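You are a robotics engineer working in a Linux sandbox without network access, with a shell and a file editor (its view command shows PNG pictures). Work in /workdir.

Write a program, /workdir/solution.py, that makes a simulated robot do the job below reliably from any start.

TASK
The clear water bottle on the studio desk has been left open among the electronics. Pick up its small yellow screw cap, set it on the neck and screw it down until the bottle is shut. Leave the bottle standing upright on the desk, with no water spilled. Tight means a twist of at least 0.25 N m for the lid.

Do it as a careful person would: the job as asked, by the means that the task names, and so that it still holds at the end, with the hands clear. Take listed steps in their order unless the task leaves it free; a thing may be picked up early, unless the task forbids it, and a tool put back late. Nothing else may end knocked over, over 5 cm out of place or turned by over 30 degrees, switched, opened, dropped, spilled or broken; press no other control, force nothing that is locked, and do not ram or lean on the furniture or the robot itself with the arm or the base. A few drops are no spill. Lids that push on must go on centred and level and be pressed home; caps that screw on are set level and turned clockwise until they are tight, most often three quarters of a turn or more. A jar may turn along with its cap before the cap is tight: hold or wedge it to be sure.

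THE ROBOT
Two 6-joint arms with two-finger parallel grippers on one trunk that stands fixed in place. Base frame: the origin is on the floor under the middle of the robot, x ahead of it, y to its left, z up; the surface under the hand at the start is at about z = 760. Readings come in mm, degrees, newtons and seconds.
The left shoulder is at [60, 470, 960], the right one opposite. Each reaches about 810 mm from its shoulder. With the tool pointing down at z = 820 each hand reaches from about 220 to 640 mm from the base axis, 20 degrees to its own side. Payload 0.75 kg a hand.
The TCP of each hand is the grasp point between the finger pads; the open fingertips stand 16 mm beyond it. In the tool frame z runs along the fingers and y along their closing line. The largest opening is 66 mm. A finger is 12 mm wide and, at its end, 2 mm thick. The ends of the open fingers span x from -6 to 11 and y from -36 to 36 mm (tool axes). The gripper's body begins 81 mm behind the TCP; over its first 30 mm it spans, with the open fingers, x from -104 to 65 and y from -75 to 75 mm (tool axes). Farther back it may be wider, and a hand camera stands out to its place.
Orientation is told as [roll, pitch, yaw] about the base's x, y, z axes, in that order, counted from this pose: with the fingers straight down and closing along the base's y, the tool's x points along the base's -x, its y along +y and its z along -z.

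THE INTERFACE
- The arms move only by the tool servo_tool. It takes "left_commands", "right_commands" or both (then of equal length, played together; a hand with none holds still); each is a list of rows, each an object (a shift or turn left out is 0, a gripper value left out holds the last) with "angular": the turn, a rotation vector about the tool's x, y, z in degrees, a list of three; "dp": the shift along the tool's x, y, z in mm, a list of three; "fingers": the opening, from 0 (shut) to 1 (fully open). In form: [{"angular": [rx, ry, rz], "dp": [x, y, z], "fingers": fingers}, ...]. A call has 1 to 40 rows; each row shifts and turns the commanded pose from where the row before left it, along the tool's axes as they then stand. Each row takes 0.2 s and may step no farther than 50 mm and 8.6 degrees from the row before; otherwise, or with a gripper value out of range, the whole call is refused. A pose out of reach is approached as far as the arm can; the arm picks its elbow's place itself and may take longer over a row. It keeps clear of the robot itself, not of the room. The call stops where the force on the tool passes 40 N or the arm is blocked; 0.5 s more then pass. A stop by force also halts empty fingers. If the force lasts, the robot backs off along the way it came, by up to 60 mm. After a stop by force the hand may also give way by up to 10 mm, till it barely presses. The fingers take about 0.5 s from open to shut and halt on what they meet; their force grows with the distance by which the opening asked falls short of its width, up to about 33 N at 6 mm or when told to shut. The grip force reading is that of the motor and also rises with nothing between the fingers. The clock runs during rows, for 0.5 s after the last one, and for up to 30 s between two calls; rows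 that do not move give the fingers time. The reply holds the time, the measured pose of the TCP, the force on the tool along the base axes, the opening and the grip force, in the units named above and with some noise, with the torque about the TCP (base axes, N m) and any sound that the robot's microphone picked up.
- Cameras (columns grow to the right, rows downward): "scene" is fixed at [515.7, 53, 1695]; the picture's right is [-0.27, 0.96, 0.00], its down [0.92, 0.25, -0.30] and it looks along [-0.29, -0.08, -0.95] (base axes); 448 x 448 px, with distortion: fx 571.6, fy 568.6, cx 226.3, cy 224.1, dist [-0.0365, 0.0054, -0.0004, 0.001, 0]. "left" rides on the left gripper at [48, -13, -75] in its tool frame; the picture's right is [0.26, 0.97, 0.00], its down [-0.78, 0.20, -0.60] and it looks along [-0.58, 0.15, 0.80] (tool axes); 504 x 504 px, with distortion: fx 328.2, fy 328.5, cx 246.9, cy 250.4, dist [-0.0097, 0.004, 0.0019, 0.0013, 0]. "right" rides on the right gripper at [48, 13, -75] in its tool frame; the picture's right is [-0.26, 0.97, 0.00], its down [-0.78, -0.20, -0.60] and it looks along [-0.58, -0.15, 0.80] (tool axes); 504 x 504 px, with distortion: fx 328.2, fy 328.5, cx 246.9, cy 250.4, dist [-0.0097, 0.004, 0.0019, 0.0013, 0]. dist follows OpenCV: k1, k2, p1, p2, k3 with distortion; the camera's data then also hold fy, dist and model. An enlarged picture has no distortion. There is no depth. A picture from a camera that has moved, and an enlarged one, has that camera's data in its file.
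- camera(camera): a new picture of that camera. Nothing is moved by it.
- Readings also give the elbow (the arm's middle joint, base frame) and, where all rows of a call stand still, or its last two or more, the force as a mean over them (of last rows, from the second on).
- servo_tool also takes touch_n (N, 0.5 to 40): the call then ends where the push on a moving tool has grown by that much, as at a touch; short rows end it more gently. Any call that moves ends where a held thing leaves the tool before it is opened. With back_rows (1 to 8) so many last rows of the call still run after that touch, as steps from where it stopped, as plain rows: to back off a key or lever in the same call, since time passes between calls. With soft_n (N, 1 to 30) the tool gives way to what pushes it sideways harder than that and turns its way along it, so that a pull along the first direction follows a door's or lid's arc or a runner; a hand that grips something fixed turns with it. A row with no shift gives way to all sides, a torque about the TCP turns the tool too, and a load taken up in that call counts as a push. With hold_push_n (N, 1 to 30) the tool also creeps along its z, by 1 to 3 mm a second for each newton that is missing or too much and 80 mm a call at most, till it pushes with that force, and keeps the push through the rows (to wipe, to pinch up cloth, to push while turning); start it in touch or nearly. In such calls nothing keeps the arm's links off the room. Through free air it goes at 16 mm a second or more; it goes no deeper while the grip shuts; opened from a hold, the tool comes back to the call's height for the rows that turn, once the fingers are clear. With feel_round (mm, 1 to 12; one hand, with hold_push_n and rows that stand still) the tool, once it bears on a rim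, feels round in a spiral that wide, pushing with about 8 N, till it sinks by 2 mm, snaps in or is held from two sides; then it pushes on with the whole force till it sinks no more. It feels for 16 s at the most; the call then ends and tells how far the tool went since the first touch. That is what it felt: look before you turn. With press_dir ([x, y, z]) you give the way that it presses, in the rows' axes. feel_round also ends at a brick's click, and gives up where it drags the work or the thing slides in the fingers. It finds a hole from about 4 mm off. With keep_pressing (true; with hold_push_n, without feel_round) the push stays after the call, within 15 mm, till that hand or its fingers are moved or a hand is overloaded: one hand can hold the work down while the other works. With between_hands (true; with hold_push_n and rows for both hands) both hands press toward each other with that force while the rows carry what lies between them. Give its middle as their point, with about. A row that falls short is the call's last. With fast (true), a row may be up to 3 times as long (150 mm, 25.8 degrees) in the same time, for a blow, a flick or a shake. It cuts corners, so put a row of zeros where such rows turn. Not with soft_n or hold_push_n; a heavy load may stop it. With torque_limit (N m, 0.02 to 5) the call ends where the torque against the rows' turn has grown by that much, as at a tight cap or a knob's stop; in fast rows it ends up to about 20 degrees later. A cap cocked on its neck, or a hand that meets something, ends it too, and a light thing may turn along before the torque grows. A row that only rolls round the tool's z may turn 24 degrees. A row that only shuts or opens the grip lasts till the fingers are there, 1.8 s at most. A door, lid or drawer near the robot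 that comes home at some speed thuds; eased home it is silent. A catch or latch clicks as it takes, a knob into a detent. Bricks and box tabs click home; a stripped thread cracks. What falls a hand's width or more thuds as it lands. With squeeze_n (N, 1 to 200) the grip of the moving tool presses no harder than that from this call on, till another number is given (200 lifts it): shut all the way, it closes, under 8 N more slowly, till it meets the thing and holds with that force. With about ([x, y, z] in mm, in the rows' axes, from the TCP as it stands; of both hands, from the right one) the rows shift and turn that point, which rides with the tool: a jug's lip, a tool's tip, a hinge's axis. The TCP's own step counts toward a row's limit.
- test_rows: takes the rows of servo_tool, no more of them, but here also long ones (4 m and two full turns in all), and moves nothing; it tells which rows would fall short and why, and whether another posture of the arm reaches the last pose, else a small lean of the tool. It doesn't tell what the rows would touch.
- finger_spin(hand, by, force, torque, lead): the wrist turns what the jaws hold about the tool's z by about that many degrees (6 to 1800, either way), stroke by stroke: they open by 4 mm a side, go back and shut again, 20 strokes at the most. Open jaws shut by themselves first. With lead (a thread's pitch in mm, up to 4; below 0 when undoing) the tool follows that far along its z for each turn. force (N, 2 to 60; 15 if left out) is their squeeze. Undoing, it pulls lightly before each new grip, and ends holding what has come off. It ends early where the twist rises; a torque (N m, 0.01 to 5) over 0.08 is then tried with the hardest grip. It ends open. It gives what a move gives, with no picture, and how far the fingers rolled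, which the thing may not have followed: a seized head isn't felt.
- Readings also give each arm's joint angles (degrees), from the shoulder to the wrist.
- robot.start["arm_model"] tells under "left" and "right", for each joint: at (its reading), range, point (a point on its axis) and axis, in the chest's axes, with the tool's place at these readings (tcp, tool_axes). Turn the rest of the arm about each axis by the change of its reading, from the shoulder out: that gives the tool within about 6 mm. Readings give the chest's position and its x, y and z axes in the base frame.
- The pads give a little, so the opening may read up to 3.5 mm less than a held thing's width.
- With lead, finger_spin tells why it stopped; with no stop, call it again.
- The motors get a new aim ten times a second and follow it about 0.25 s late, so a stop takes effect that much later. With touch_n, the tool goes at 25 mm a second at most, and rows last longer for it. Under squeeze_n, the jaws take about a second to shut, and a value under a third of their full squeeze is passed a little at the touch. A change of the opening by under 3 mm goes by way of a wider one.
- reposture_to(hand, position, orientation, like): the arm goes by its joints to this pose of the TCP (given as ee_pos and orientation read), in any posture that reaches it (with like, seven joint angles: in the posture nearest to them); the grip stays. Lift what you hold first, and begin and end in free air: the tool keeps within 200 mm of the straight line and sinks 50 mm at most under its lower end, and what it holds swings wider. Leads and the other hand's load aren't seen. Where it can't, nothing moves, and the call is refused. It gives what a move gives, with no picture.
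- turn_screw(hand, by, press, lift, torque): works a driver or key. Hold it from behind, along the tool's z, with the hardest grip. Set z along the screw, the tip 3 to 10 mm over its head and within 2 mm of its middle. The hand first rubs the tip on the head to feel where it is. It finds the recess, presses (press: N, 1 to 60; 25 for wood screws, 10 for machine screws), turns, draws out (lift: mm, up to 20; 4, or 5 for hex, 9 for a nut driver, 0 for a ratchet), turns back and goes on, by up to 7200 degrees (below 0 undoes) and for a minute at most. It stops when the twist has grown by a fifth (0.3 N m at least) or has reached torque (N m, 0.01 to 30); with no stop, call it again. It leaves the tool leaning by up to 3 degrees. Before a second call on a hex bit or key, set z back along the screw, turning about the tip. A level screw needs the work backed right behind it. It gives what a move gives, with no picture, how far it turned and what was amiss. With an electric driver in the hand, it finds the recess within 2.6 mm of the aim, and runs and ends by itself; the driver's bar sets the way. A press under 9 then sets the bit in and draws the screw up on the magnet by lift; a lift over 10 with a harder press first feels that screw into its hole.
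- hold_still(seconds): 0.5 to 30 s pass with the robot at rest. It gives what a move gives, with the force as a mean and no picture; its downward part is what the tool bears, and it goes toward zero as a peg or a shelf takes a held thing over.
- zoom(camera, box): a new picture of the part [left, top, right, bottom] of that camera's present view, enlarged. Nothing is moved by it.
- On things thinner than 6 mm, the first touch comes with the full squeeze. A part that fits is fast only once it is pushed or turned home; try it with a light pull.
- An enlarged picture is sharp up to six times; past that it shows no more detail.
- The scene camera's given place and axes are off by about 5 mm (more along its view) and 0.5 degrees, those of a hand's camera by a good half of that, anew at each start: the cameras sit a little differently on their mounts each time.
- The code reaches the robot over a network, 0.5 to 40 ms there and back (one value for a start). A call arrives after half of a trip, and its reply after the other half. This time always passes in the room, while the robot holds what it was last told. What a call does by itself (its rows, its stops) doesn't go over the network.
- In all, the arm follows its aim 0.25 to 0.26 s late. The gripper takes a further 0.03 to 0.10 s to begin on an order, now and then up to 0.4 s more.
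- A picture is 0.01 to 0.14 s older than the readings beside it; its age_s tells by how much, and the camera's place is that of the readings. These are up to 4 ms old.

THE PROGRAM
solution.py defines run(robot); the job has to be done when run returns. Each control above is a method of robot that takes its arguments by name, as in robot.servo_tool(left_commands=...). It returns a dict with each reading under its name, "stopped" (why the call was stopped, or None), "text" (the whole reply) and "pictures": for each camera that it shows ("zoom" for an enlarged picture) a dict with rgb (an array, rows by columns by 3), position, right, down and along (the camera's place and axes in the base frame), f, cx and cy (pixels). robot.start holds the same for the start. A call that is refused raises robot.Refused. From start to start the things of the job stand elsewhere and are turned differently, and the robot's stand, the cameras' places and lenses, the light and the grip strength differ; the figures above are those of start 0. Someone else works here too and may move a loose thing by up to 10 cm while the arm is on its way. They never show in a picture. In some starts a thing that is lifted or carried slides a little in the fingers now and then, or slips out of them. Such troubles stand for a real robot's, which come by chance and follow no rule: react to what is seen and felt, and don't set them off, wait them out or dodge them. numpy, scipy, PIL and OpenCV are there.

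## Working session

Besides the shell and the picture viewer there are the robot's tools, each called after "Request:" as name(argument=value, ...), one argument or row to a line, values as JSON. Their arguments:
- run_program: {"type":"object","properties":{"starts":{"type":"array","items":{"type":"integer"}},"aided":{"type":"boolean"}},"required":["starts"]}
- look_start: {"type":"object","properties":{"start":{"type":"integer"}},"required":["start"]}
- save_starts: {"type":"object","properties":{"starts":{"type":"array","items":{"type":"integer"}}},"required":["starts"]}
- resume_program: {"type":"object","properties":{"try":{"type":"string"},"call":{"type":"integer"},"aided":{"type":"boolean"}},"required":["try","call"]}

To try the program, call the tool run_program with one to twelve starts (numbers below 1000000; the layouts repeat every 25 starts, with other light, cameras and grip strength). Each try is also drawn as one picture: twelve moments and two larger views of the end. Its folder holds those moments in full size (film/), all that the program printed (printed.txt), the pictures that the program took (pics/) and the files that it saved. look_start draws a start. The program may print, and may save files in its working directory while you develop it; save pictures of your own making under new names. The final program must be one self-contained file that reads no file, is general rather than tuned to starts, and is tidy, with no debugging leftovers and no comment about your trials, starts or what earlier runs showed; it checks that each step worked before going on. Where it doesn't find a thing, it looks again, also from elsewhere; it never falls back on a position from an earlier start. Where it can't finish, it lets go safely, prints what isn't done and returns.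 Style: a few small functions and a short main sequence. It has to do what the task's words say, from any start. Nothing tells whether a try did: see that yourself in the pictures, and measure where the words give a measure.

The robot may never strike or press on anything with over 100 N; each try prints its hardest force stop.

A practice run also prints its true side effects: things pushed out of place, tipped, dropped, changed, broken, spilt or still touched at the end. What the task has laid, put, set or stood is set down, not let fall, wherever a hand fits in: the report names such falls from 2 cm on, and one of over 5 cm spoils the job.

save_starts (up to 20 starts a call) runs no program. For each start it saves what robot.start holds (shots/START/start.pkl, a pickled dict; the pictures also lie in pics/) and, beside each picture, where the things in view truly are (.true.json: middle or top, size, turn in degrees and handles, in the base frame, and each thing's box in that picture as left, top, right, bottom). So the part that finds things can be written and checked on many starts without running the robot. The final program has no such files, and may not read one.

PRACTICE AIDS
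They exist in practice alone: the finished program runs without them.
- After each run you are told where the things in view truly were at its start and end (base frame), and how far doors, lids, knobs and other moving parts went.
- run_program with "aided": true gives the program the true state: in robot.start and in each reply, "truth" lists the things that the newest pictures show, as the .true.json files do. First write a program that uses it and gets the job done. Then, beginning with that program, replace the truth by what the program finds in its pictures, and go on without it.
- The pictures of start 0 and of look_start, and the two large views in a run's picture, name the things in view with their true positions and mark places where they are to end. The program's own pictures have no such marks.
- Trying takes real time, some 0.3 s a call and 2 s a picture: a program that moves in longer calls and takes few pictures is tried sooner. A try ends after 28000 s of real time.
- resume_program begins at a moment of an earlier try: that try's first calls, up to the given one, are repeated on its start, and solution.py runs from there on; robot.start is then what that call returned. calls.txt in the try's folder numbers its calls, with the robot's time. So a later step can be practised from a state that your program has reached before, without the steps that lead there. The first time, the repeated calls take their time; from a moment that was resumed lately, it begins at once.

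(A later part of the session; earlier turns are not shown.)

Request:
run_program(
  starts=[16,18,19,20,21,23,24,27,32,34,36,47],
  aided=true,
)

```text
start 16: the program ran to its end; ended at 177 s after 164 calls; force stops 0; side effects: none; picture: runs/017_start16/film.png
truly, at the start (base frame, mm): water bottle middle [405.0, 44.0, 866.0], turned -31.0 degrees; lid middle [490.0, -70.0, 766.0], turned -90.0 degrees
truly, at the end (base frame, mm): water bottle middle [415.0, -121.0, 866.0], turned -31.0 degrees; lid middle [415.0, -121.0, 970.0], turned -9.0 degrees; keypad enter key middle [738.0, -188.0, 767.0], slid to -0.0 (shut 0.0, open 1.0); keypad full-stop key middle [738.0, -169.0, 767.0], slid to -0.0 (shut 0.0, open 1.0); keypad zero key middle [738.0, -142.0, 767.0], slid to -0.0 (shut 0.0, open 1.0); second alt key middle [736.0, 1.0, 767.0], slid to -0.0 (shut 0.0, open 1.0); menu key middle [736.0, -22.0, 767.0], slid to -0.0 (shut 0.0, open 1.0); right arrow key middle [737.0, -110.0, 767.0], slid to -0.0 (shut 0.0, open 1.0); second control key middle [736.0, -47.0, 767.0], slid to -0.0 (shut 0.0, open 1.0); keypad tab key middle [756.0, -187.0, 767.0], slid to -0.0 (shut 0.0, open 1.0); space bar middle [735.0, 76.0, 767.0], slid to -0.0 (shut 0.0, open 1.0); keypad three key middle [756.0, -169.0, 767.0], slid to -0.0 (shut 0.0, open 1.0); main click button middle [706.0, -417.0, 776.0], slid to -0.0 (shut 0.0, open 1.0); down arrow key middle [737.0, -92.0, 767.0], slid to -0.0 (shut 0.0, open 1.0); keypad two key middle [756.0, -151.0, 767.0], slid to -0.0 (shut 0.0, open 1.0); left arrow key middle [737.0, -74.0, 767.0], slid to -0.0 (shut 0.0, open 1.0)
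truly, parts that move: keypad enter key slides from 0 (shut) to 1 (open) mm: -0 at the start, -0 to -0 on the way, -0 at the end; keypad full-stop key slides from 0 (shut) to 1 (open) mm: -0 at the start, -0 to -0 on the way, -0 at the end; keypad zero key slides from 0 (shut) to 1 (open) mm: -0 at the start, -0 to -0 on the way, -0 at the end; main click button slides from 0 (shut) to 1 (open) mm: -0 at the start, -0 to -0 on the way, -0 at the end; menu click button slides from 0 (shut) to 1 (open) mm: -0 at the start, -0 to -0 on the way, -0 at the end; alt key slides from 0 (shut) to 1 (open) mm: -0 at the start, -0 to -0 on the way, -0 at the end; fn key slides from 0 (shut) to 1 (open) mm: -0 at the start, -0 to -0 on the way, -0 at the end; control key slides from 0 (shut) to 1 (open) mm: -0 at the start, -0 to -0 on the way, -0 at the end
The bottle is shut and stands upright; the last twist read 0.45 N m.

start 18: the program ran to its end; ended at 131 s after 122 calls; force stops 0; side effects: none; picture: runs/017_start18/film.png
truly, at the start (base frame, mm): water bottle middle [338.0, 84.0, 866.0], turned -85.0 degrees; lid middle [340.0, -120.0, 766.0], turned -90.0 degrees; control key middle [583.0, 149.0, 767.0], slid to -0.0 (shut 0.0, open 1.0); fn key middle [583.0, 124.0, 767.0], slid to -0.0 (shut 0.0, open 1.0); alt key middle [583.0, 101.0, 767.0], slid to -0.0 (shut 0.0, open 1.0); shift key middle [601.0, 143.0, 767.0], slid to -0.0 (shut 0.0, open 1.0); letter z key middle [601.0, 113.0, 767.0], slid to -0.0 (shut 0.0, open 1.0); letter x key middle [602.0, 95.0, 767.0], slid to -0.0 (shut 0.0, open 1.0); letter c key middle [602.0, 77.0, 767.0], slid to -0.0 (shut 0.0, open 1.0); caps key middle [619.0, 147.0, 768.0], slid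 to -0.0 (shut 0.0, open 1.0); space bar middle [585.0, 26.0, 767.0], slid to -0.0 (shut 0.0, open 1.0); letter v key middle [602.0, 59.0, 767.0], slid to -0.0 (shut 0.0, open 1.0); letter a key middle [620.0, 122.0, 768.0], slid to -0.0 (shut 0.0, open 1.0); letter s key middle [620.0, 104.0, 768.0], slid to -0.0 (shut 0.0, open 1.0); letter b key middle [603.0, 40.0, 767.0], slid to -0.0 (shut 0.0, open 1.0); letter d key middle [620.0, 86.0, 768.0], slid to -0.0 (shut 0.0, open 1.0)
truly, at the end (base frame, mm): water bottle middle [334.0, -56.0, 866.0], turned -88.0 degrees; lid middle [334.0, -56.0, 970.0], turned -2.0 degrees; down arrow key middle [587.0, -142.0, 767.0], slid to -0.0 (shut 0.0, open 1.0); right arrow key middle [587.0, -160.0, 767.0], slid to -0.0 (shut 0.0, open 1.0); left arrow key middle [587.0, -124.0, 767.0], slid to -0.0 (shut 0.0, open 1.0); keypad zero key middle [588.0, -192.0, 767.0], slid to -0.0 (shut 0.0, open 1.0); second control key middle [586.0, -96.0, 767.0], slid to -0.0 (shut 0.0, open 1.0); keypad full-stop key middle [588.0, -219.0, 767.0], slid to -0.0 (shut 0.0, open 1.0); menu key middle [586.0, -71.0, 767.0], slid to -0.0 (shut 0.0, open 1.0); up arrow key middle [605.0, -142.0, 767.0], slid to -0.0 (shut 0.0, open 1.0); second alt key middle [586.0, -49.0, 767.0], slid to -0.0 (shut 0.0, open 1.0); keypad one key middle [606.0, -183.0, 767.0], slid to -0.0 (shut 0.0, open 1.0); keypad two key middle [606.0, -201.0, 767.0], slid to -0.0 (shut 0.0, open 1.0); second shift key middle [604.0, -85.0, 767.0], slid to -0.0 (shut 0.0, open 1.0); slash key middle [604.0, -51.0, 767.0], slid to -0.0 (shut 0.0, open 1.0); alt key middle [583.0, 101.0, 767.0], slid to -0.0 (shut 0.0, open 1.0)
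truly, parts that move: control key slides from 0 (shut) to 1 (open) mm: -0 at the start, -0 to -0 on the way, -0 at the end; fn key slides from 0 (shut) to 1 (open) mm: -0 at the start, -0 to -0 on the way, -0 at the end; alt key slides from 0 (shut) to 1 (open) mm: -0 at the start, -0 to -0 on the way, -0 at the end; shift key slides from 0 (shut) to 1 (open) mm: -0 at the start, -0 to -0 on the way, -0 at the end; letter z key slides from 0 (shut) to 1 (open) mm: -0 at the start, -0 to -0 on the way, -0 at the end; letter x key slides from 0 (shut) to 1 (open) mm: -0 at the start, -0 to -0 on the way, -0 at the end; letter c key slides from 0 (shut) to 1 (open) mm: -0 at the start, -0 to -0 on the way, -0 at the end; caps key slides from 0 (shut) to 1 (open) mm: -0 at the start, -0 to -0 on the way, -0 at the end
The bottle is shut and stands upright; the last twist read 0.47 N m.

start 19: the program ran to its end; ended at 138 s after 127 calls; force stops 0; side effects: none; picture: runs/017_start19/film.png
truly, at the start (base frame, mm): water bottle middle [442.0, 83.0, 866.0], turned 86.0 degrees; lid middle [490.0, -170.0, 766.0], turned -90.0 degrees
truly, at the end (base frame, mm): water bottle middle [434.0, -146.0, 866.0], turned 85.0 degrees; lid middle [434.0, -146.0, 970.0], turned -34.0 degrees; keypad zero key middle [738.0, -242.0, 767.0], slid to -0.0 (shut 0.0, open 1.0); right arrow key middle [737.0, -210.0, 767.0], slid to -0.0 (shut 0.0, open 1.0); keypad full-stop key middle [738.0, -269.0, 767.0], slid to -0.0 (shut 0.0, open 1.0); down arrow key middle [737.0, -192.0, 767.0], slid to -0.0 (shut 0.0, open 1.0); left arrow key middle [737.0, -174.0, 767.0], slid to -0.0 (shut 0.0, open 1.0); second control key middle [736.0, -147.0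, 767.0], slid to -0.0 (shut 0.0, open 1.0); keypad one key middle [756.0, -233.0, 767.0], slid to -0.0 (shut 0.0, open 1.0); keypad two key middle [756.0, -251.0, 767.0], slid to -0.0 (shut 0.0, open 1.0); up arrow key middle [755.0, -192.0, 767.0], slid to -0.0 (shut 0.0, open 1.0); menu key middle [736.0, -122.0, 767.0], slid to -0.0 (shut 0.0, open 1.0); space bar middle [735.0, -24.0, 767.0], slid to -0.0 (shut 0.0, open 1.0); alt key middle [733.0, 51.0, 767.0], slid to -0.0 (shut 0.0, open 1.0); second alt key middle [736.0, -99.0, 767.0], slid to -0.0 (shut 0.0, open 1.0); second shift key middle [754.0, -135.0, 767.0], slid to -0.0 (shut 0.0, open 1.0)
truly, parts that move: left arrow key slides from 0 (shut) to 1 (open) mm: -0 at the start, -0 to -0 on the way, -0 at the end; down arrow key slides from 0 (shut) to 1 (open) mm: -0 at the start, -0 to -0 on the way, -0 at the end; right arrow key slides from 0 (shut) to 1 (open) mm: -0 at the start, -0 to -0 on the way, -0 at the end; main click button slides from 0 (shut) to 1 (open) mm: -0 at the start, -0 to -0 on the way, -0 at the end; keypad enter key slides from 0 (shut) to 1 (open) mm: -0 at the start, -0 to -0 on the way, -0 at the end; keypad full-stop key slides from 0 (shut) to 1 (open) mm: -0 at the start, -0 to -0 on the way, -0 at the end; keypad zero key slides from 0 (shut) to 1 (open) mm: -0 at the start, -0 to -0 on the way, -0 at the end; keypad tab key slides from 0 (shut) to 1 (open) mm: -0 at the start, -0 to -0 on the way, -0 at the end
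The bottle is shut and stands upright; the last twist read 0.50 N m.

start 20: the program ran to its end; ended at 173 s after 165 calls; force stops 0; side effects: none; picture: runs/017_start20/film.png
truly, at the start (base frame, mm): water bottle middle [408.0, 58.0, 866.0], turned -65.0 degrees; lid middle [340.0, -70.0, 766.0], turned -90.0 degrees; down arrow key middle [587.0, -92.0, 767.0], slid to -0.0 (shut 0.0, open 1.0); right arrow key middle [587.0, -110.0, 767.0], slid to -0.0 (shut 0.0, open 1.0); left arrow key middle [587.0, -74.0, 767.0], slid to -0.0 (shut 0.0, open 1.0); keypad zero key middle [588.0, -142.0, 767.0], slid to -0.0 (shut 0.0, open 1.0); second control key middle [586.0, -47.0, 767.0], slid to -0.0 (shut 0.0, open 1.0); keypad full-stop key middle [588.0, -169.0, 767.0], slid to -0.0 (shut 0.0, open 1.0); menu key middle [586.0, -22.0, 767.0], slid to -0.0 (shut 0.0, open 1.0); keypad enter key middle [588.0, -188.0, 767.0], slid to -0.0 (shut 0.0, open 1.0)
truly, at the end (base frame, mm): water bottle middle [394.0, -126.0, 866.0], turned -64.0 degrees; lid middle [394.0, -126.0, 970.0], turned 7.0 degrees; keypad enter key middle [588.0, -188.0, 767.0], slid to -0.0 (shut 0.0, open 1.0); keypad full-stop key middle [588.0, -169.0, 767.0], slid to -0.0 (shut 0.0, open 1.0); keypad zero key middle [588.0, -142.0, 767.0], slid to -0.0 (shut 0.0, open 1.0); keypad tab key middle [606.0, -187.0, 767.0], slid to -0.0 (shut 0.0, open 1.0); keypad three key middle [606.0, -169.0, 767.0], slid to -0.0 (shut 0.0, open 1.0); second alt key middle [586.0, 1.0, 767.0], slid to -0.0 (shut 0.0, open 1.0); right arrow key middle [587.0, -110.0, 767.0], slid to -0.0 (shut 0.0, open 1.0); keypad two key middle [606.0, -151.0, 767.0], slid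 to -0.0 (shut 0.0, open 1.0); menu key middle [586.0, -22.0, 767.0], slid to -0.0 (shut 0.0, open 1.0); keypad one key middle [606.0, -133.0, 767.0], slid to -0.0 (shut 0.0, open 1.0); down arrow key middle [587.0, -92.0, 767.0], slid to -0.0 (shut 0.0, open 1.0); space bar middle [585.0, 76.0, 767.0], slid to -0.0 (shut 0.0, open 1.0); keypad equals key middle [625.0, -187.0, 768.0], slid to -0.0 (shut 0.0, open 1.0); keypad six key middle [624.0, -169.0, 768.0], slid to -0.0 (shut 0.0, open 1.0)
truly, parts that move: down arrow key slides from 0 (shut) to 1 (open) mm: -0 at the start, -0 to -0 on the way, -0 at the end; right arrow key slides from 0 (shut) to 1 (open) mm: -0 at the start, -0 to -0 on the way, -0 at the end; left arrow key slides from 0 (shut) to 1 (open) mm: -0 at the start, -0 to -0 on the way, -0 at the end; keypad zero key slides from 0 (shut) to 1 (open) mm: -0 at the start, -0 to -0 on the way, -0 at the end; second control key slides from 0 (shut) to 1 (open) mm: -0 at the start, -0 to -0 on the way, -0 at the end; keypad full-stop key slides from 0 (shut) to 1 (open) mm: -0 at the start, -0 to -0 on the way, -0 at the end; menu key slides from 0 (shut) to 1 (open) mm: -0 at the start, -0 to -0 on the way, -0 at the end; keypad enter key slides from 0 (shut) to 1 (open) mm: -0 at the start, -0 to -0 on the way, -0 at the end
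The bottle is shut and stands upright; the last twist read 0.47 N m.

start 21: the program ran to its end; ended at 169 s after 159 calls; force stops 0; side effects: none; picture: runs/017_start21/film.png
truly, at the start (base frame, mm): water bottle middle [343.0, 68.0, 866.0], turned 150.0 degrees; lid middle [440.0, -20.0, 766.0], turned -90.0 degrees
truly, at the end (base frame, mm): water bottle middle [401.0, -119.0, 866.0], turned 146.0 degrees; lid middle [401.0, -119.0, 970.0], turned 6.0 degrees; keypad enter key middle [688.0, -138.0, 767.0], slid to -0.0 (shut 0.0, open 1.0); keypad full-stop key middle [688.0, -119.0, 767.0], slid to -0.0 (shut 0.0, open 1.0); keypad zero key middle [688.0, -92.0, 767.0], slid to -0.0 (shut 0.0, open 1.0); keypad tab key middle [706.0, -137.0, 767.0], slid to -0.0 (shut 0.0, open 1.0); keypad three key middle [706.0, -119.0, 767.0], slid to -0.0 (shut 0.0, open 1.0); second control key middle [686.0, 3.0, 767.0], slid to -0.0 (shut 0.0, open 1.0); menu key middle [686.0, 28.0, 767.0], slid to -0.0 (shut 0.0, open 1.0); left arrow key middle [687.0, -24.0, 767.0], slid to -0.0 (shut 0.0, open 1.0); second alt key middle [686.0, 51.0, 767.0], slid to -0.0 (shut 0.0, open 1.0); down arrow key middle [687.0, -42.0, 767.0], slid to -0.0 (shut 0.0, open 1.0); keypad two key middle [706.0, -101.0, 767.0], slid to -0.0 (shut 0.0, open 1.0); right arrow key middle [687.0, -60.0, 767.0], slid to -0.0 (shut 0.0, open 1.0); keypad equals key middle [725.0, -137.0, 768.0], slid to -0.0 (shut 0.0, open 1.0); keypad one key middle [706.0, -83.0, 767.0], slid to -0.0 (shut 0.0, open 1.0)
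truly, parts that move: keypad enter key slides from 0 (shut) to 1 (open) mm: -0 at the start, -0 to -0 on the way, -0 at the end; keypad full-stop key slides from 0 (shut) to 1 (open) mm: -0 at the start, -0 to -0 on the way, -0 at the end; main click button slides from 0 (shut) to 1 (open) mm: -0 at the start, -0 to -0 on the way, -0 at the end; keypad zero key slides from 0 (shut) to 1 (open) mm: -0 at the start, -0 to -0 on the way, -0 at the end; keypad tab key slides from 0 (shut) to 1 (open) mm: -0 at the start, -0 to -0 on the way, -0 at the end; keypad three key slides from 0 (shut) to 1 (open) mm: -0 at the start, -0 to -0 on the way, -0 at the end; right arrow key slides from 0 (shut) to 1 (open) mm: -0 at the start, -0 to -0 on the way, -0 at the end; keypad two key slides from 0 (shut) to 1 (open) mm: -0 at the start, -0 to -0 on the way, -0 at the end
The bottle is shut and stands upright; the last twist read 0.52 N m.

start 23: the program ran to its end; ended at 206 s after 203 calls; force stops 0; side effects: none; picture: runs/017_start23/film.png
truly, at the start (base frame, mm): water bottle middle [383.0, 53.0, 866.0], turned 66.0 degrees; lid middle [440.0, -20.0, 766.0], turned -90.0 degrees
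truly, at the end (base frame, mm): water bottle middle [406.0, -121.0, 866.0], turned 57.0 degrees; lid middle [406.0, -121.0, 970.0], turned 0.0 degrees; keypad enter key middle [688.0, -138.0, 767.0], slid to -0.0 (shut 0.0, open 1.0); keypad full-stop key middle [688.0, -119.0, 767.0], slid to -0.0 (shut 0.0, open 1.0); second control key middle [686.0, 3.0, 767.0], slid to -0.0 (shut 0.0, open 1.0); menu key middle [686.0, 28.0, 767.0], slid to -0.0 (shut 0.0, open 1.0); left arrow key middle [687.0, -24.0, 767.0], slid to -0.0 (shut 0.0, open 1.0); second alt key middle [686.0, 51.0, 767.0], slid to -0.0 (shut 0.0, open 1.0); down arrow key middle [687.0, -42.0, 767.0], slid to -0.0 (shut 0.0, open 1.0); keypad zero key middle [688.0, -92.0, 767.0], slid to -0.0 (shut 0.0, open 1.0); keypad tab key middle [706.0, -137.0, 767.0], slid to -0.0 (shut 0.0, open 1.0); keypad three key middle [706.0, -119.0, 767.0], slid to -0.0 (shut 0.0, open 1.0); second shift key middle [704.0, 15.0, 767.0], slid to -0.0 (shut 0.0, open 1.0); keypad two key middle [706.0, -101.0, 767.0], slid to -0.0 (shut 0.0, open 1.0); slash key middle [704.0, 49.0, 767.0], slid to -0.0 (shut 0.0, open 1.0); space bar middle [685.0, 126.0, 767.0], slid to -0.0 (shut 0.0, open 1.0)
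truly, parts that move: keypad enter key slides from 0 (shut) to 1 (open) mm: -0 at the start, -0 to -0 on the way, -0 at the end; keypad full-stop key slides from 0 (shut) to 1 (open) mm: -0 at the start, -0 to -0 on the way, -0 at the end; main click button slides from 0 (shut) to 1 (open) mm: -0 at the start, -0 to -0 on the way, -0 at the end; keypad zero key slides from 0 (shut) to 1 (open) mm: -0 at the start, -0 to -0 on the way, -0 at the end; keypad tab key slides from 0 (shut) to 1 (open) mm: -0 at the start, -0 to -0 on the way, -0 at the end; keypad three key slides from 0 (shut) to 1 (open) mm: -0 at the start, -0 to -0 on the way, -0 at the end; right arrow key slides from 0 (shut) to 1 (open) mm: -0 at the start, -0 to -0 on the way, -0 at the end; keypad two key slides from 0 (shut) to 1 (open) mm: -0 at the start, -0 to -0 on the way, -0 at the end
The bottle is shut and stands upright; the last twist read 0.46 N m.

start 24: the program ran to its end; ended at 142 s after 129 calls; force stops 0; side effects: none; picture: runs/017_start24/film.png
truly, at the start (base frame, mm): water bottle middle [397.0, 19.0, 866.0], turned 9.0 degrees; lid middle [440.0, -220.0, 766.0], turned -90.0 degrees
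truly, at the end (base frame, mm): water bottle middle [392.0, -112.0, 866.0], turned -4.0 degrees; lid middle [392.0, -112.0, 970.0], turned -83.0 degrees; left arrow key middle [687.0, -224.0, 767.0], slid to -0.0 (shut 0.0, open 1.0); down arrow key middle [687.0, -242.0, 767.0], slid to -0.0 (shut 0.0, open 1.0); menu key middle [686.0, -172.0, 767.0], slid to -0.0 (shut 0.0, open 1.0); right arrow key middle [687.0, -260.0, 767.0], slid to -0.0 (shut 0.0, open 1.0); second alt key middle [686.0, -149.0, 767.0], slid to -0.0 (shut 0.0, open 1.0); keypad zero key middle [688.0, -292.0, 767.0], slid to -0.0 (shut 0.0, open 1.0); fn key middle [683.0, 24.0, 767.0], slid to -0.0 (shut 0.0, open 1.0); alt key middle [683.0, 1.0, 767.0], slid to -0.0 (shut 0.0, open 1.0); control key middle [683.0, 49.0, 767.0], slid to -0.0 (shut 0.0, open 1.0); slash key middle [704.0, -151.0, 767.0], slid to -0.0 (shut 0.0, open 1.0); full-stop key middle [704.0, -133.0, 767.0], slid to -0.0 (shut 0.0, open 1.0); keypad one key middle [706.0, -283.0, 767.0], slid to -0.0 (shut 0.0, open 1.0); space bar middle [685.0, -74.0, 767.0], slid to -0.0 (shut 0.0, open 1.0); comma key middle [703.0, -114.0, 767.0], slid to -0.0 (shut 0.0, open 1.0)
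truly, parts that move: down arrow key slides from 0 (shut) to 1 (open) mm: -0 at the start, -0 to -0 on the way, -0 at the end; left arrow key slides from 0 (shut) to 1 (open) mm: -0 at the start, -0 to -0 on the way, -0 at the end; right arrow key slides from 0 (shut) to 1 (open) mm: -0 at the start, -0 to -0 on the way, -0 at the end; second control key slides from 0 (shut) to 1 (open) mm: -0 at the start, -0 to -0 on the way, -0 at the end; menu key slides from 0 (shut) to 1 (open) mm: -0 at the start, -0 to -0 on the way, -0 at the end; second alt key slides from 0 (shut) to 1 (open) mm: -0 at the start, -0 to -0 on the way, -0 at the end; second shift key slides from 0 (shut) to 1 (open) mm: -0 at the start, -0 to -0 on the way, -0 at the end; keypad zero key slides from 0 (shut) to 1 (open) mm: -0 at the start, -0 to -0 on the way, -0 at the end
The bottle is shut and stands upright; the last twist read 0.50 N m.

start 27: the program ran to its end; ended at 157 s after 146 calls; force stops 0; side effects: none; picture: runs/017_start27/film.png
truly, at the start (base frame, mm): water bottle middle [365.0, 62.0, 866.0], turned 1.0 degrees; lid middle [440.0, -120.0, 766.0], turned -90.0 degrees
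truly, at the end (base frame, mm): water bottle middle [410.0, -111.0, 866.0], turned 0.0 degrees; lid middle [410.0, -111.0, 970.0], turned 2.0 degrees; keypad zero key middle [688.0, -192.0, 767.0], slid to -0.0 (shut 0.0, open 1.0); keypad full-stop key middle [688.0, -219.0, 767.0], slid to -0.0 (shut 0.0, open 1.0); keypad enter key middle [688.0, -238.0, 767.0], slid to -0.0 (shut 0.0, open 1.0); right arrow key middle [687.0, -160.0, 767.0], slid to -0.0 (shut 0.0, open 1.0); down arrow key middle [687.0, -142.0, 767.0], slid to -0.0 (shut 0.0, open 1.0); left arrow key middle [687.0, -124.0, 767.0], slid to -0.0 (shut 0.0, open 1.0); keypad two key middle [706.0, -201.0, 767.0], slid to -0.0 (shut 0.0, open 1.0); keypad one key middle [706.0, -183.0, 767.0], slid to -0.0 (shut 0.0, open 1.0); keypad three key middle [706.0, -219.0, 767.0], slid to -0.0 (shut 0.0, open 1.0); second control key middle [686.0, -97.0, 767.0], slid to -0.0 (shut 0.0, open 1.0); up arrow key middle [705.0, -142.0, 767.0], slid to -0.0 (shut 0.0, open 1.0); menu key middle [686.0, -72.0, 767.0], slid to -0.0 (shut 0.0, open 1.0); space bar middle [685.0, 26.0, 767.0], slid to -0.0 (shut 0.0, open 1.0); keypad five key middle [724.0, -201.0, 768.0], slid to -0.0 (shut 0.0, open 1.0)
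truly, parts that move: keypad zero key slides from 0 (shut) to 1 (open) mm: -0 at the start, -0 to -0 on the way, -0 at the end; right arrow key slides from 0 (shut) to 1 (open) mm: -0 at the start, -0 to -0 on the way, -0 at the end; keypad full-stop key slides from 0 (shut) to 1 (open) mm: -0 at the start, -0 to -0 on the way, -0 at the end; down arrow key slides from 0 (shut) to 1 (open) mm: -0 at the start, -0 to -0 on the way, -0 at the end; keypad enter key slides from 0 (shut) to 1 (open) mm: -0 at the start, -0 to -0 on the way, -0 at the end; left arrow key slides from 0 (shut) to 1 (open) mm: -0 at the start, -0 to -0 on the way, -0 at the end; second control key slides from 0 (shut) to 1 (open) mm: -0 at the start, -0 to -0 on the way, -0 at the end; keypad one key slides from 0 (shut) to 1 (open) mm: -0 at the start, -0 to -0 on the way, -0 at the end
The bottle is shut and stands upright; the last twist read 0.48 N m.

start 32: the program ran to its end; ended at 143 s after 133 calls; force stops 0; side effects: none; picture: runs/017_start32/film.png
truly, at the start (base frame, mm): water bottle middle [448.0, 29.0, 866.0], turned 30.0 degrees; lid middle [490.0, -170.0, 766.0], turned -90.0 degrees
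truly, at the end (base frame, mm): water bottle middle [434.0, -154.0, 866.0], turned 32.0 degrees; lid middle [434.0, -154.0, 970.0], turned 6.0 degrees; keypad zero key middle [738.0, -242.0, 767.0], slid to -0.0 (shut 0.0, open 1.0); right arrow key middle [737.0, -210.0, 767.0], slid to -0.0 (shut 0.0, open 1.0); down arrow key middle [737.0, -192.0, 767.0], slid to -0.0 (shut 0.0, open 1.0); left arrow key middle [737.0, -174.0, 767.0], slid to -0.0 (shut 0.0, open 1.0); second control key middle [736.0, -146.0, 767.0], slid to -0.0 (shut 0.0, open 1.0); up arrow key middle [755.0, -192.0, 767.0], slid to -0.0 (shut 0.0, open 1.0); menu key middle [736.0, -121.0, 767.0], slid to -0.0 (shut 0.0, open 1.0); second alt key middle [736.0, -99.0, 767.0], slid to -0.0 (shut 0.0, open 1.0); second shift key middle [754.0, -135.0, 767.0], slid to -0.0 (shut 0.0, open 1.0); space bar middle [735.0, -24.0, 767.0], slid to -0.0 (shut 0.0, open 1.0); alt key middle [733.0, 51.0, 767.0], slid to -0.0 (shut 0.0, open 1.0); slash key middle [754.0, -101.0, 767.0], slid to -0.0 (shut 0.0, open 1.0); fn key middle [733.0, 74.0, 767.0], slid to -0.0 (shut 0.0, open 1.0)
truly, parts that move: left arrow key slides from 0 (shut) to 1 (open) mm: -0 at the start, -0 to -0 on the way, -0 at the end; down arrow key slides from 0 (shut) to 1 (open) mm: -0 at the start, -0 to -0 on the way, -0 at the end; right arrow key slides from 0 (shut) to 1 (open) mm: -0 at the start, -0 to -0 on the way, -0 at the end; second control key slides from 0 (shut) to 1 (open) mm: -0 at the start, -0 to -0 on the way, -0 at the end; menu key slides from 0 (shut) to 1 (open) mm: -0 at the start, -0 to -0 on the way, -0 at the end; keypad zero key slides from 0 (shut) to 1 (open) mm: -0 at the start, -0 to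 -0 on the way, -0 at the end; main click button slides from 0 (shut) to 1 (open) mm: -0 at the start, -0 to -0 on the way, -0 at the end; keypad enter key slides from 0 (shut) to 1 (open) mm: -0 at the start, -0 to -0 on the way, -0 at the end
The bottle is shut and stands upright; the last twist read 0.48 N m.

start 34: the program ran to its end; ended at 146 s after 140 calls; force stops 0; side effects: none; picture: runs/017_start34/film.png
truly, at the start (base frame, mm): water bottle middle [481.0, 73.0, 866.0], turned -16.0 degrees; lid middle [340.0, -120.0, 766.0], turned -90.0 degrees; fn key middle [583.0, 124.0, 767.0], slid to -0.0 (shut 0.0, open 1.0); alt key middle [583.0, 101.0, 767.0], slid to -0.0 (shut 0.0, open 1.0); control key middle [583.0, 149.0, 767.0], slid to -0.0 (shut 0.0, open 1.0); second control key middle [586.0, -97.0, 767.0], slid to -0.0 (shut 0.0, open 1.0); menu key middle [586.0, -72.0, 767.0], slid to -0.0 (shut 0.0, open 1.0); left arrow key middle [587.0, -124.0, 767.0], slid to -0.0 (shut 0.0, open 1.0); second alt key middle [586.0, -49.0, 767.0], slid to -0.0 (shut 0.0, open 1.0); down arrow key middle [587.0, -142.0, 767.0], slid to -0.0 (shut 0.0, open 1.0)
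truly, at the end (base frame, mm): water bottle middle [396.0, -119.0, 866.0], turned -17.0 degrees; lid middle [396.0, -119.0, 970.0], turned 6.0 degrees; keypad full-stop key middle [588.0, -219.0, 767.0], slid to -0.0 (shut 0.0, open 1.0); keypad zero key middle [588.0, -192.0, 767.0], slid to -0.0 (shut 0.0, open 1.0); keypad enter key middle [588.0, -238.0, 767.0], slid to -0.0 (shut 0.0, open 1.0); right arrow key middle [587.0, -160.0, 767.0], slid to -0.0 (shut 0.0, open 1.0); down arrow key middle [587.0, -142.0, 767.0], slid to -0.0 (shut 0.0, open 1.0); keypad two key middle [606.0, -201.0, 767.0], slid to -0.0 (shut 0.0, open 1.0); keypad three key middle [606.0, -219.0, 767.0], slid to -0.0 (shut 0.0, open 1.0); left arrow key middle [587.0, -124.0, 767.0], slid to -0.0 (shut 0.0, open 1.0); keypad one key middle [606.0, -183.0, 767.0], slid to -0.0 (shut 0.0, open 1.0); keypad tab key middle [606.0, -237.0, 767.0], slid to -0.0 (shut 0.0, open 1.0); space bar middle [585.0, 26.0, 767.0], slid to -0.0 (shut 0.0, open 1.0); up arrow key middle [605.0, -142.0, 767.0], slid to -0.0 (shut 0.0, open 1.0); second alt key middle [586.0, -49.0, 767.0], slid to -0.0 (shut 0.0, open 1.0); second control key middle [586.0, -97.0, 767.0], slid to -0.0 (shut 0.0, open 1.0)
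truly, parts that move: fn key slides from 0 (shut) to 1 (open) mm: -0 at the start, -0 to -0 on the way, -0 at the end; alt key slides from 0 (shut) to 1 (open) mm: -0 at the start, -0 to -0 on the way, -0 at the end; control key slides from 0 (shut) to 1 (open) mm: -0 at the start, -0 to -0 on the way, -0 at the end; second control key slides from 0 (shut) to 1 (open) mm: -0 at the start, -0 to -0 on the way, -0 at the end; menu key slides from 0 (shut) to 1 (open) mm: -0 at the start, -0 to -0 on the way, -0 at the end; left arrow key slides from 0 (shut) to 1 (open) mm: -0 at the start, -0 to -0 on the way, -0 at the end; second alt key slides from 0 (shut) to 1 (open) mm: -0 at the start, -0 to -0 on the way, -0 at the end; down arrow key slides from 0 (shut) to 1 (open) mm: -0 at the start, -0 to -0 on the way, -0 at the end
The bottle is shut and stands upright; the last twist read 0.51 N m.

start 36: the program ran to its end; ended at 241 s after 474 calls; force stops 1, the hardest at 51 N; side effects: water tipped; spilled 254 ml or g; water was pushed out of place; something was spilt; picture: runs/017_start36/film.png
truly, at the start (base frame, mm): water bottle middle [415.0, 24.0, 866.0], turned -18.0 degrees; lid middle [340.0, -20.0, 766.0], turned -90.0 degrees; space bar middle [585.0, 126.0, 767.0], slid to -0.0 (shut 0.0, open 1.0); second alt key middle [586.0, 51.0, 767.0], slid to -0.0 (shut 0.0, open 1.0)
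truly, at the end (base frame, mm): water bottle middle [345.0, 161.0, 791.0], turned 34.0 degrees; tape rewind key middle [258.0, -828.0, 810.0], slid to -0.0 (shut 0.0, open 3.0); cassette middle [410.0, -690.0, 766.0], turned -102.0 degrees; cassette lid middle [352.0, -872.0, 815.0], turned to 0.3 degrees (shut 0.0, open 100.0); cassette middle [290.0, -680.0, 766.0], turned -83.0 degrees; cassette player middle [362.0, -872.0, 787.0], turned -90.0 degrees; tape eject key middle [301.0, -924.0, 815.0], turned to -0.0 degrees (shut 0.0, open 12.0); backup drive middle [550.0, -725.0, 765.0], turned -82.0 degrees; drive dock middle [600.0, -860.0, 783.0], turned -90.0 degrees; control key middle [583.0, 249.0, 767.0], slid to -0.0 (shut 0.0, open 1.0); fn key middle [583.0, 224.0, 767.0], slid to -0.0 (shut 0.0, open 1.0); alt key middle [584.0, 201.0, 767.0], slid to -0.0 (shut 0.0, open 1.0); shift key middle [601.0, 243.0, 767.0], slid to -0.0 (shut 0.0, open 1.0); letter z key middle [602.0, 213.0, 767.0], slid to -0.0 (shut 0.0, open 1.0); letter x key middle [602.0, 195.0, 767.0], slid to -0.0 (shut 0.0, open 1.0); caps key middle [619.0, 247.0, 768.0], slid to -0.0 (shut 0.0, open 1.0)
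truly, parts that move: space bar slides from 0 (shut) to 1 (open) mm: -0 at the start, -0 to -0 on the way, -0 at the end; second alt key slides from 0 (shut) to 1 (open) mm: -0 at the start, -0 to -0 on the way, -0 at the end; control key slides from 0 (shut) to 1 (open) mm: -0 at the start, -0 to -0 on the way, -0 at the end; fn key slides from 0 (shut) to 1 (open) mm: -0 at the start, -0 to -0 on the way, -0 at the end; alt key slides from 0 (shut) to 1 (open) mm: -0 at the start, -0 to -0 on the way, -0 at the end; shift key slides from 0 (shut) to 1 (open) mm: -0 at the start, -0 to -0 on the way, -0 at the end; letter z key slides from 0 (shut) to 1 (open) mm: -0 at the start, -0 to -0 on the way, -0 at the end; letter x key slides from 0 (shut) to 1 (open) mm: -0 at the start, -0 to -0 on the way, -0 at the end
Starting over: the left hand missed the bottle.
Starting over: the bottle is not to be seen.
Starting over: the bottle is not to be seen.
Starting over: the bottle is not to be seen.
Starting over: the bottle is not to be seen.
Starting over: the bottle is not to be seen.
Not done: the cap is not on the bottle.

start 47: the program ran to its end; ended at 184 s after 184 calls; force stops 0; side effects: none; picture: runs/017_start47/film.png
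truly, at the start (base frame, mm): water bottle middle [488.0, 26.0, 866.0], turned -126.0 degrees; lid middle [340.0, -20.0, 766.0], turned -90.0 degrees; space bar middle [585.0, 126.0, 767.0], slid to -0.0 (shut 0.0, open 1.0); second alt key middle [586.0, 51.0, 767.0], slid to -0.0 (shut 0.0, open 1.0); menu key middle [586.0, 28.0, 767.0], slid to -0.0 (shut 0.0, open 1.0); alt key middle [584.0, 201.0, 767.0], slid to -0.0 (shut 0.0, open 1.0)
truly, at the end (base frame, mm): water bottle middle [411.0, -115.0, 866.0], turned -138.0 degrees; lid middle [411.0, -115.0, 970.0], turned 5.0 degrees; second control key middle [586.0, 3.0, 767.0], slid to -0.0 (shut 0.0, open 1.0); menu key middle [586.0, 28.0, 767.0], slid to -0.0 (shut 0.0, open 1.0); keypad enter key middle [588.0, -138.0, 767.0], slid to -0.0 (shut 0.0, open 1.0); left arrow key middle [587.0, -24.0, 767.0], slid to -0.0 (shut 0.0, open 1.0); second alt key middle [586.0, 51.0, 767.0], slid to -0.0 (shut 0.0, open 1.0); down arrow key middle [587.0, -42.0, 767.0], slid to -0.0 (shut 0.0, open 1.0); keypad full-stop key middle [588.0, -119.0, 767.0], slid to -0.0 (shut 0.0, open 1.0); main click button middle [556.0, -367.0, 776.0], slid to -0.0 (shut 0.0, open 1.0); right arrow key middle [587.0, -60.0, 767.0], slid to -0.0 (shut 0.0, open 1.0); second shift key middle [604.0, 15.0, 767.0], slid to -0.0 (shut 0.0, open 1.0); keypad tab key middle [606.0, -137.0, 767.0], slid to -0.0 (shut 0.0, open 1.0); slash key middle [604.0, 49.0, 767.0], slid to -0.0 (shut 0.0, open 1.0); up arrow key middle [605.0, -42.0, 767.0], slid to -0.0 (shut 0.0, open 1.0); full-stop key middle [604.0, 67.0, 767.0], slid to -0.0 (shut 0.0, open 1.0)
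truly, parts that move: space bar slides from 0 (shut) to 1 (open) mm: -0 at the start, -0 to -0 on the way, -0 at the end; second alt key slides from 0 (shut) to 1 (open) mm: -0 at the start, -0 to -0 on the way, -0 at the end; menu key slides from 0 (shut) to 1 (open) mm: -0 at the start, -0 to -0 on the way, -0 at the end; alt key slides from 0 (shut) to 1 (open) mm: -0 at the start, -0 to -0 on the way, -0 at the end; control key slides from 0 (shut) to 1 (open) mm: -0 at the start, -0 to -0 on the way, -0 at the end; fn key slides from 0 (shut) to 1 (open) mm: -0 at the start, -0 to -0 on the way, -0 at the end; shift key slides from 0 (shut) to 1 (open) mm: -0 at the start, -0 to -0 on the way, -0 at the end; letter z key slides from 0 (shut) to 1 (open) mm: -0 at the start, -0 to -0 on the way, -0 at the end
The bottle is shut and stands upright; the last twist read 0.48 N m.
```

```bash
cd /workdir; ls; ls dev runs | head -100; wc -l dev/p*.py solution.py
```

```text
dev
pics
runs
shots
solution.py
start0
dev:
base.py
col.py
e1.py
e2.py
e3.py
e4.py
e5.py
fing.py
fing2.py
hands.png
kin.py
lib0.py
m.png
mk.sh
mont.py
offs.npy
ori.py
p1_old.py
p1_vision.py
p2_hand.py
p3_task.py
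proxy.py
resume_head.py
scenes.png
showfits.py
sm.py
tl.py
tv.py
vis.py
x1.py
x2.py

runs:
003_start11
004_start7
005_start7
006_start7
007_start22
007_start7
007_start9
008_start7
009_start7
010_start7
011_start7
012_start0
012_start1
012_start2
012_start3
013_start3
014_start0
014_start1
014_start3
014_start4
015_start10
015_start12
015_start13
015_start14
015_start4
015_start5
015_start6
015_start8
016_start12
016_start15
016_start17
016_start5
017_start16
017_start18
017_start19
017_start20
017_start21
017_start23
017_start24
017_start27
017_start32
017_start34
017_start36
017_start47
  207 dev/p1_old.py
  210 dev/p1_vision.py
  183 dev/p2_hand.py
  277 dev/p3_task.py
   59 dev/proxy.py
  729 solution.py
 1665 total
```

```bash
cd /workdir; cat dev/p1_vision.py
```

```text
"""Screw the yellow cap onto the open water bottle.

The right hand picks up the cap. The left hand takes the bottle by its shoulder, stands it within the right
arm's reach and holds it while the right hand sets the cap on the neck and turns it tight. Both hands are
steered by their own cameras: by the cap, and by the yellow ring that sits under the bottle's thread.
Lengths are in mm and angles in degrees.
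"""
import warnings
from collections import namedtuple

import cv2
import numpy as np
from scipy.ndimage import map_coordinates
from scipy.spatial.transform import Rotation

UP = np.array([0.0, 0.0, 1.0])
FLAT = np.array([1.0, 1.0, 0.0])
TOOL_DOWN = np.diag([-1.0, 1.0, -1.0])
DESK_Z = 760.0
BOX = np.array([(x, y, z) for x in (-1, 1) for y in (-1, 1) for z in (-1, 1)])

# Round parts: circles (radius, height over the middle) and the height of the middle when on the desk.
Shape = namedtuple("Shape", "name circles z")
CAP = Shape("cap", ((15.4, -6.5), (15.4, 5.0), (14.9, 6.1), (13.9, 6.5)), DESK_Z + 6.5)
RING = Shape("bottle", ((15.4, -2.0), (15.4, 2.0)), DESK_Z + 195.0)
SHUT = Shape("capped neck", ((15.2, -13.0), *CAP.circles), DESK_Z + 210.0)
NECK_RADIUS = 14.0
NECK_HEIGHT = 17.0  # the mouth over the ring's middle

# Outline of one open finger as its hand's camera sees it (tool axes); the other is its mirror image.
FINGER = np.array([(13.0, 49.4, -14.3), (7.7, 33.2, 16.2), (-2.4, 33.0, 15.8), (-12.4, 35.7, -12.1)])
FINGER_TIP = 16.0

Fit = namedtuple("Fit", "share centre axis")


class Trouble(Exception):
    """A step did not work."""


# ---------------------------------------------------------------- geometry

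def unit(v):
    return v / np.linalg.norm(v, axis=-1, keepdims=True)


def turn(vector):
    return Rotation.from_rotvec(vector, degrees=True).as_matrix()


def turn_between(old, new):
    """Rotation vector (base axes) that takes one orientation to another."""
    return Rotation.from_matrix(new @ old.T).as_rotvec(degrees=True)


def lean(axis):
    """The rotation that tips the vertical onto this axis."""
    return Rotation.align_vectors([axis], [UP])[0].as_matrix()


def angle(a, b):
    return np.degrees(np.arctan2(np.linalg.norm(np.cross(a, b)), a @ b))


def azimuth(v):
    return np.degrees(np.arctan2(v[1], v[0]))


def heading(degrees):
    return turn(UP * degrees)[:, 0]


def grid(centre, half, step):
    spans = [np.arange(-h, h + 1e-6, step) for h in np.broadcast_to(half, 3)]
    return centre + np.stack(np.meshgrid(*spans), -1).reshape(-1, 3)


# ---------------------------------------------------------------- pictures

def project(pic, points):
    d = points - pic["position"]
    depth = np.maximum(d @ pic["along"], 1.0)
    x, y = d @ pic["right"] / depth, d @ pic["down"] / depth
    k1, k2 = pic.get("dist", (0, 0))[:2]
    r2 = np.minimum(x * x + y * y, 2.0)
    bend = 1 + k1 * r2 + k2 * r2 * r2
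    return np.stack([pic["cx"] + pic["f"] * x * bend, pic["cy"] + pic.get("fy", pic["f"]) * y * bend], -1)


def sample(image, pixels):
    return map_coordinates(image, [pixels[..., 1], pixels[..., 0]], order=1, mode="constant")


def in_picture(pic, pixels):
    return np.all((pixels > 3) & (pixels < np.array(pic["rgb"].shape[1::-1]) - 4), axis=-1)


def yellowness(pic):
    r, g, b = np.moveaxis(pic["rgb"].astype(np.float32), 2, 0)
    return 2 * np.clip((np.minimum(r, g) - b) / (np.maximum(r, g) + 25), 0, 0.5)


def uncovered(pic, cap):
    """1 for the pixels that a held cap (if any) leaves free, else 0."""
    free = np.ones(pic["rgb"].shape[:2], np.uint8)
    if cap is not None:
        rim = project(pic, cap + 1.1 * outline(pic, CAP, cap)[0])
        cv2.fillConvexPoly(free, rim.round().astype(np.int32), 0)
    return free


def zoom_box(pic, points):
    """The square part of a camera's view that holds these points, at most six times enlarged."""
    size = pic["rgb"].shape[0]
    pixels = np.clip(project(pic, points), 0, size)
    half = np.clip(np.ptp(pixels, axis=0).max(), size / 6, size) / 2
    middle = np.clip((pixels.min(axis=0) + pixels.max(axis=0)) / 2, half, size - half)
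    return [int(round(v)) for v in (*(middle - half), *(middle + half))]


def outline(pic, shape, centre, axis=UP):
    """Rim points (from the centre) that make up a part's silhouette, and their outward normals in the picture."""
    sight = unit(pic["position"] - centre + 1e-3)
    side = unit(np.cross(axis, sight))
    a = np.radians(np.arange(0, 360, 3.0))[:, None]
    radial = np.cos(a) * np.cross(side, axis) + np.sin(a) * side
    points = np.vstack([r * radial + z * axis for r, z in shape.circles])
    points = points[cv2.convexHull(project(pic, centre + points).astype(np.float32), returnPoints=False)[:, 0]]
    if shape is RING:  # the clear neck bends the view of the ring's far side
        path = points[:, None] + np.linspace(0, NECK_HEIGHT, 9)[:, None] * sight / max(sight @ axis, 0.3)
        points = points[np.linalg.norm(np.cross(path, axis), axis=2).min(axis=1) > NECK_RADIUS]
    pixels = project(pic, centre + points)
    normals = unit(project(pic, centre + points + 0.001 * np.cross(axis, points)) - pixels) @ [[0, 1], [-1, 0]]
    return points, normals * np.sign(np.sum(normals * (pixels - project(pic, centre)), axis=1))[:, None]


def search(pic, shape, places, behind=None):
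    """The place where the part's silhouette is most yellow inside and least outside, and that contrast."""
    yellow = yellowness(pic) * uncovered(pic, behind)
    places = places[in_picture(pic, project(pic, places))]
    cells = np.floor(places / 60) @ [1, 100, 10000]
    best = (None, 0.0)
    for cell in np.unique(cells):
        group = places[cells == cell]
        rim = outline(pic, shape, group.mean(axis=0))[0][::3]
        sight = unit(pic["position"] - group.mean(axis=0))
        out = unit(rim - np.outer(rim @ sight, sight))

        def mean(offsets):
            return sample(yellow, project(pic, group[:, None] + offsets)).mean(axis=1)

        group = group[mean((rim - out)[::5]) > 0.03]
        if len(group):
            band, middle = mean(rim - out), mean(0.4 * rim)  # a ring is hollow; glare may whiten a cap's middle
            score = (band - 0.5 * middle if shape is RING else 0.75 * band + 0.25 * middle) - mean(rim + 2.5 * out)
            if score.max() > best[1]:
                best = (group[score.argmax()], score.max())
    return best


def find_edges(pic, pixels, normals, reach):
    """How far along each normal (within reach, in pixels) the yellow ends, and whether it does end there."""
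    r, g, b = np.moveaxis(pic["rgb"].astype(np.float32), 2, 0)
    steps = np.linspace(-1, 1, 61) * max(reach, 3.0)
    level = sample(cv2.GaussianBlur((r + g) / 2 - b, (0, 0), 1.0), pixels[:, None] + steps[:, None] * normals[:, None])
    fall = -np.gradient(level, axis=1)
    rough = np.argmax(fall / (np.maximum(level, 0) + 40) * np.exp(-(steps / steps[-1]) ** 2), axis=1)
    offset = steps[np.argmax(fall * (np.abs(steps - steps[rough][:, None]) <= 2.5), axis=1)]
    inner, outer = (sample(yellowness(pic), pixels + (offset + gap)[:, None] * normals) for gap in (-3, 3))
    return offset, (inner - outer > 0.2) & (np.abs(offset) < steps[-1])


def fit(pic, shape, centre, free_tilt=False, behind=None):
    """Pull a part's outline onto the edge of the yellow. Gives the share of it that fits, and its pose."""
    axis = UP
    for reach in (3.0, 3.0, 2.5, 2.0, 1.5, 1.0, 0.8, 0.6, 0.6):
        scale = pic["f"] / max((centre - pic["position"]) @ pic["along"], 30)
        points, normals = outline(pic, shape, centre, axis)
        pixels = project(pic, centre + points)
        shown = in_picture(pic, pixels) & (sample(uncovered(pic, behind), pixels) > 0)
        offset, sharp = find_edges(pic, pixels, normals, reach * scale)
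        offset, sharp = offset / scale, sharp & shown
        tilts = lean(axis).T[:2 if free_tilt else 0]
        moves = [*np.eye(3), *(np.radians(np.cross(t, points)) for t in tilts)]
        slopes = np.stack([np.sum((project(pic, centre + points + 0.01 * m) - pixels) * normals, axis=1)
                           for m in moves], axis=1) / (0.01 * scale)
        step = np.zeros(len(moves))
        for width in (1.0, 0.5, 0.3, 0.3):
            weighted = slopes.T * sharp / (1 + ((offset - slopes @ step) / (width * reach)) ** 2) ** 2
            step = np.linalg.solve(weighted @ slopes + 0.01 * reach * np.eye(len(moves)), weighted @ offset)
        centre, axis = centre + step[:3], turn(step[3:] @ tilts) @ axis
    fits = sharp & (np.abs(offset - slopes @ step) < max(0.35, 1 / scale))
    return Fit(fits.sum() / max(shown.sum(), 35), centre, axis)


def mount_error(pic):
    """How far a hand's camera sits from its given place, told by its open fingers (pic in tool axes)."""
    light = cv2.GaussianBlur(np.log(pic["rgb"].astype(np.float32).sum(axis=2) + 30), (0, 0), 1.0)
    corners = np.array([FINGER, (FINGER * [1, -1, 1])[::-1]])
    starts, runs = corners[:, :-1].reshape(-1, 1, 3), np.diff(corners, axis=1).reshape(-1, 1, 3)
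    points = starts + runs * np.linspace(0.05, 0.95, 12)[:, None]
    normals = unit(project(pic, points + 0.01 * runs) - project(pic, points)) @ [[0, 1], [-1, 0]]
    error = np.zeros(3)
    for half, step, gap, limit in ((10, 1.0, 2.0, 0.3), (1.6, 0.2, 0.7, 0.6)):
        errors = grid(error, half, step)
        pixels = project(pic, points - errors[:, None, None])
        contrast = sample(light, pixels + gap * normals) - sample(light, pixels - gap * normals)
        error = errors[np.clip(contrast, -limit, limit).mean(axis=(1, 2)).argmax()]
    return error
```

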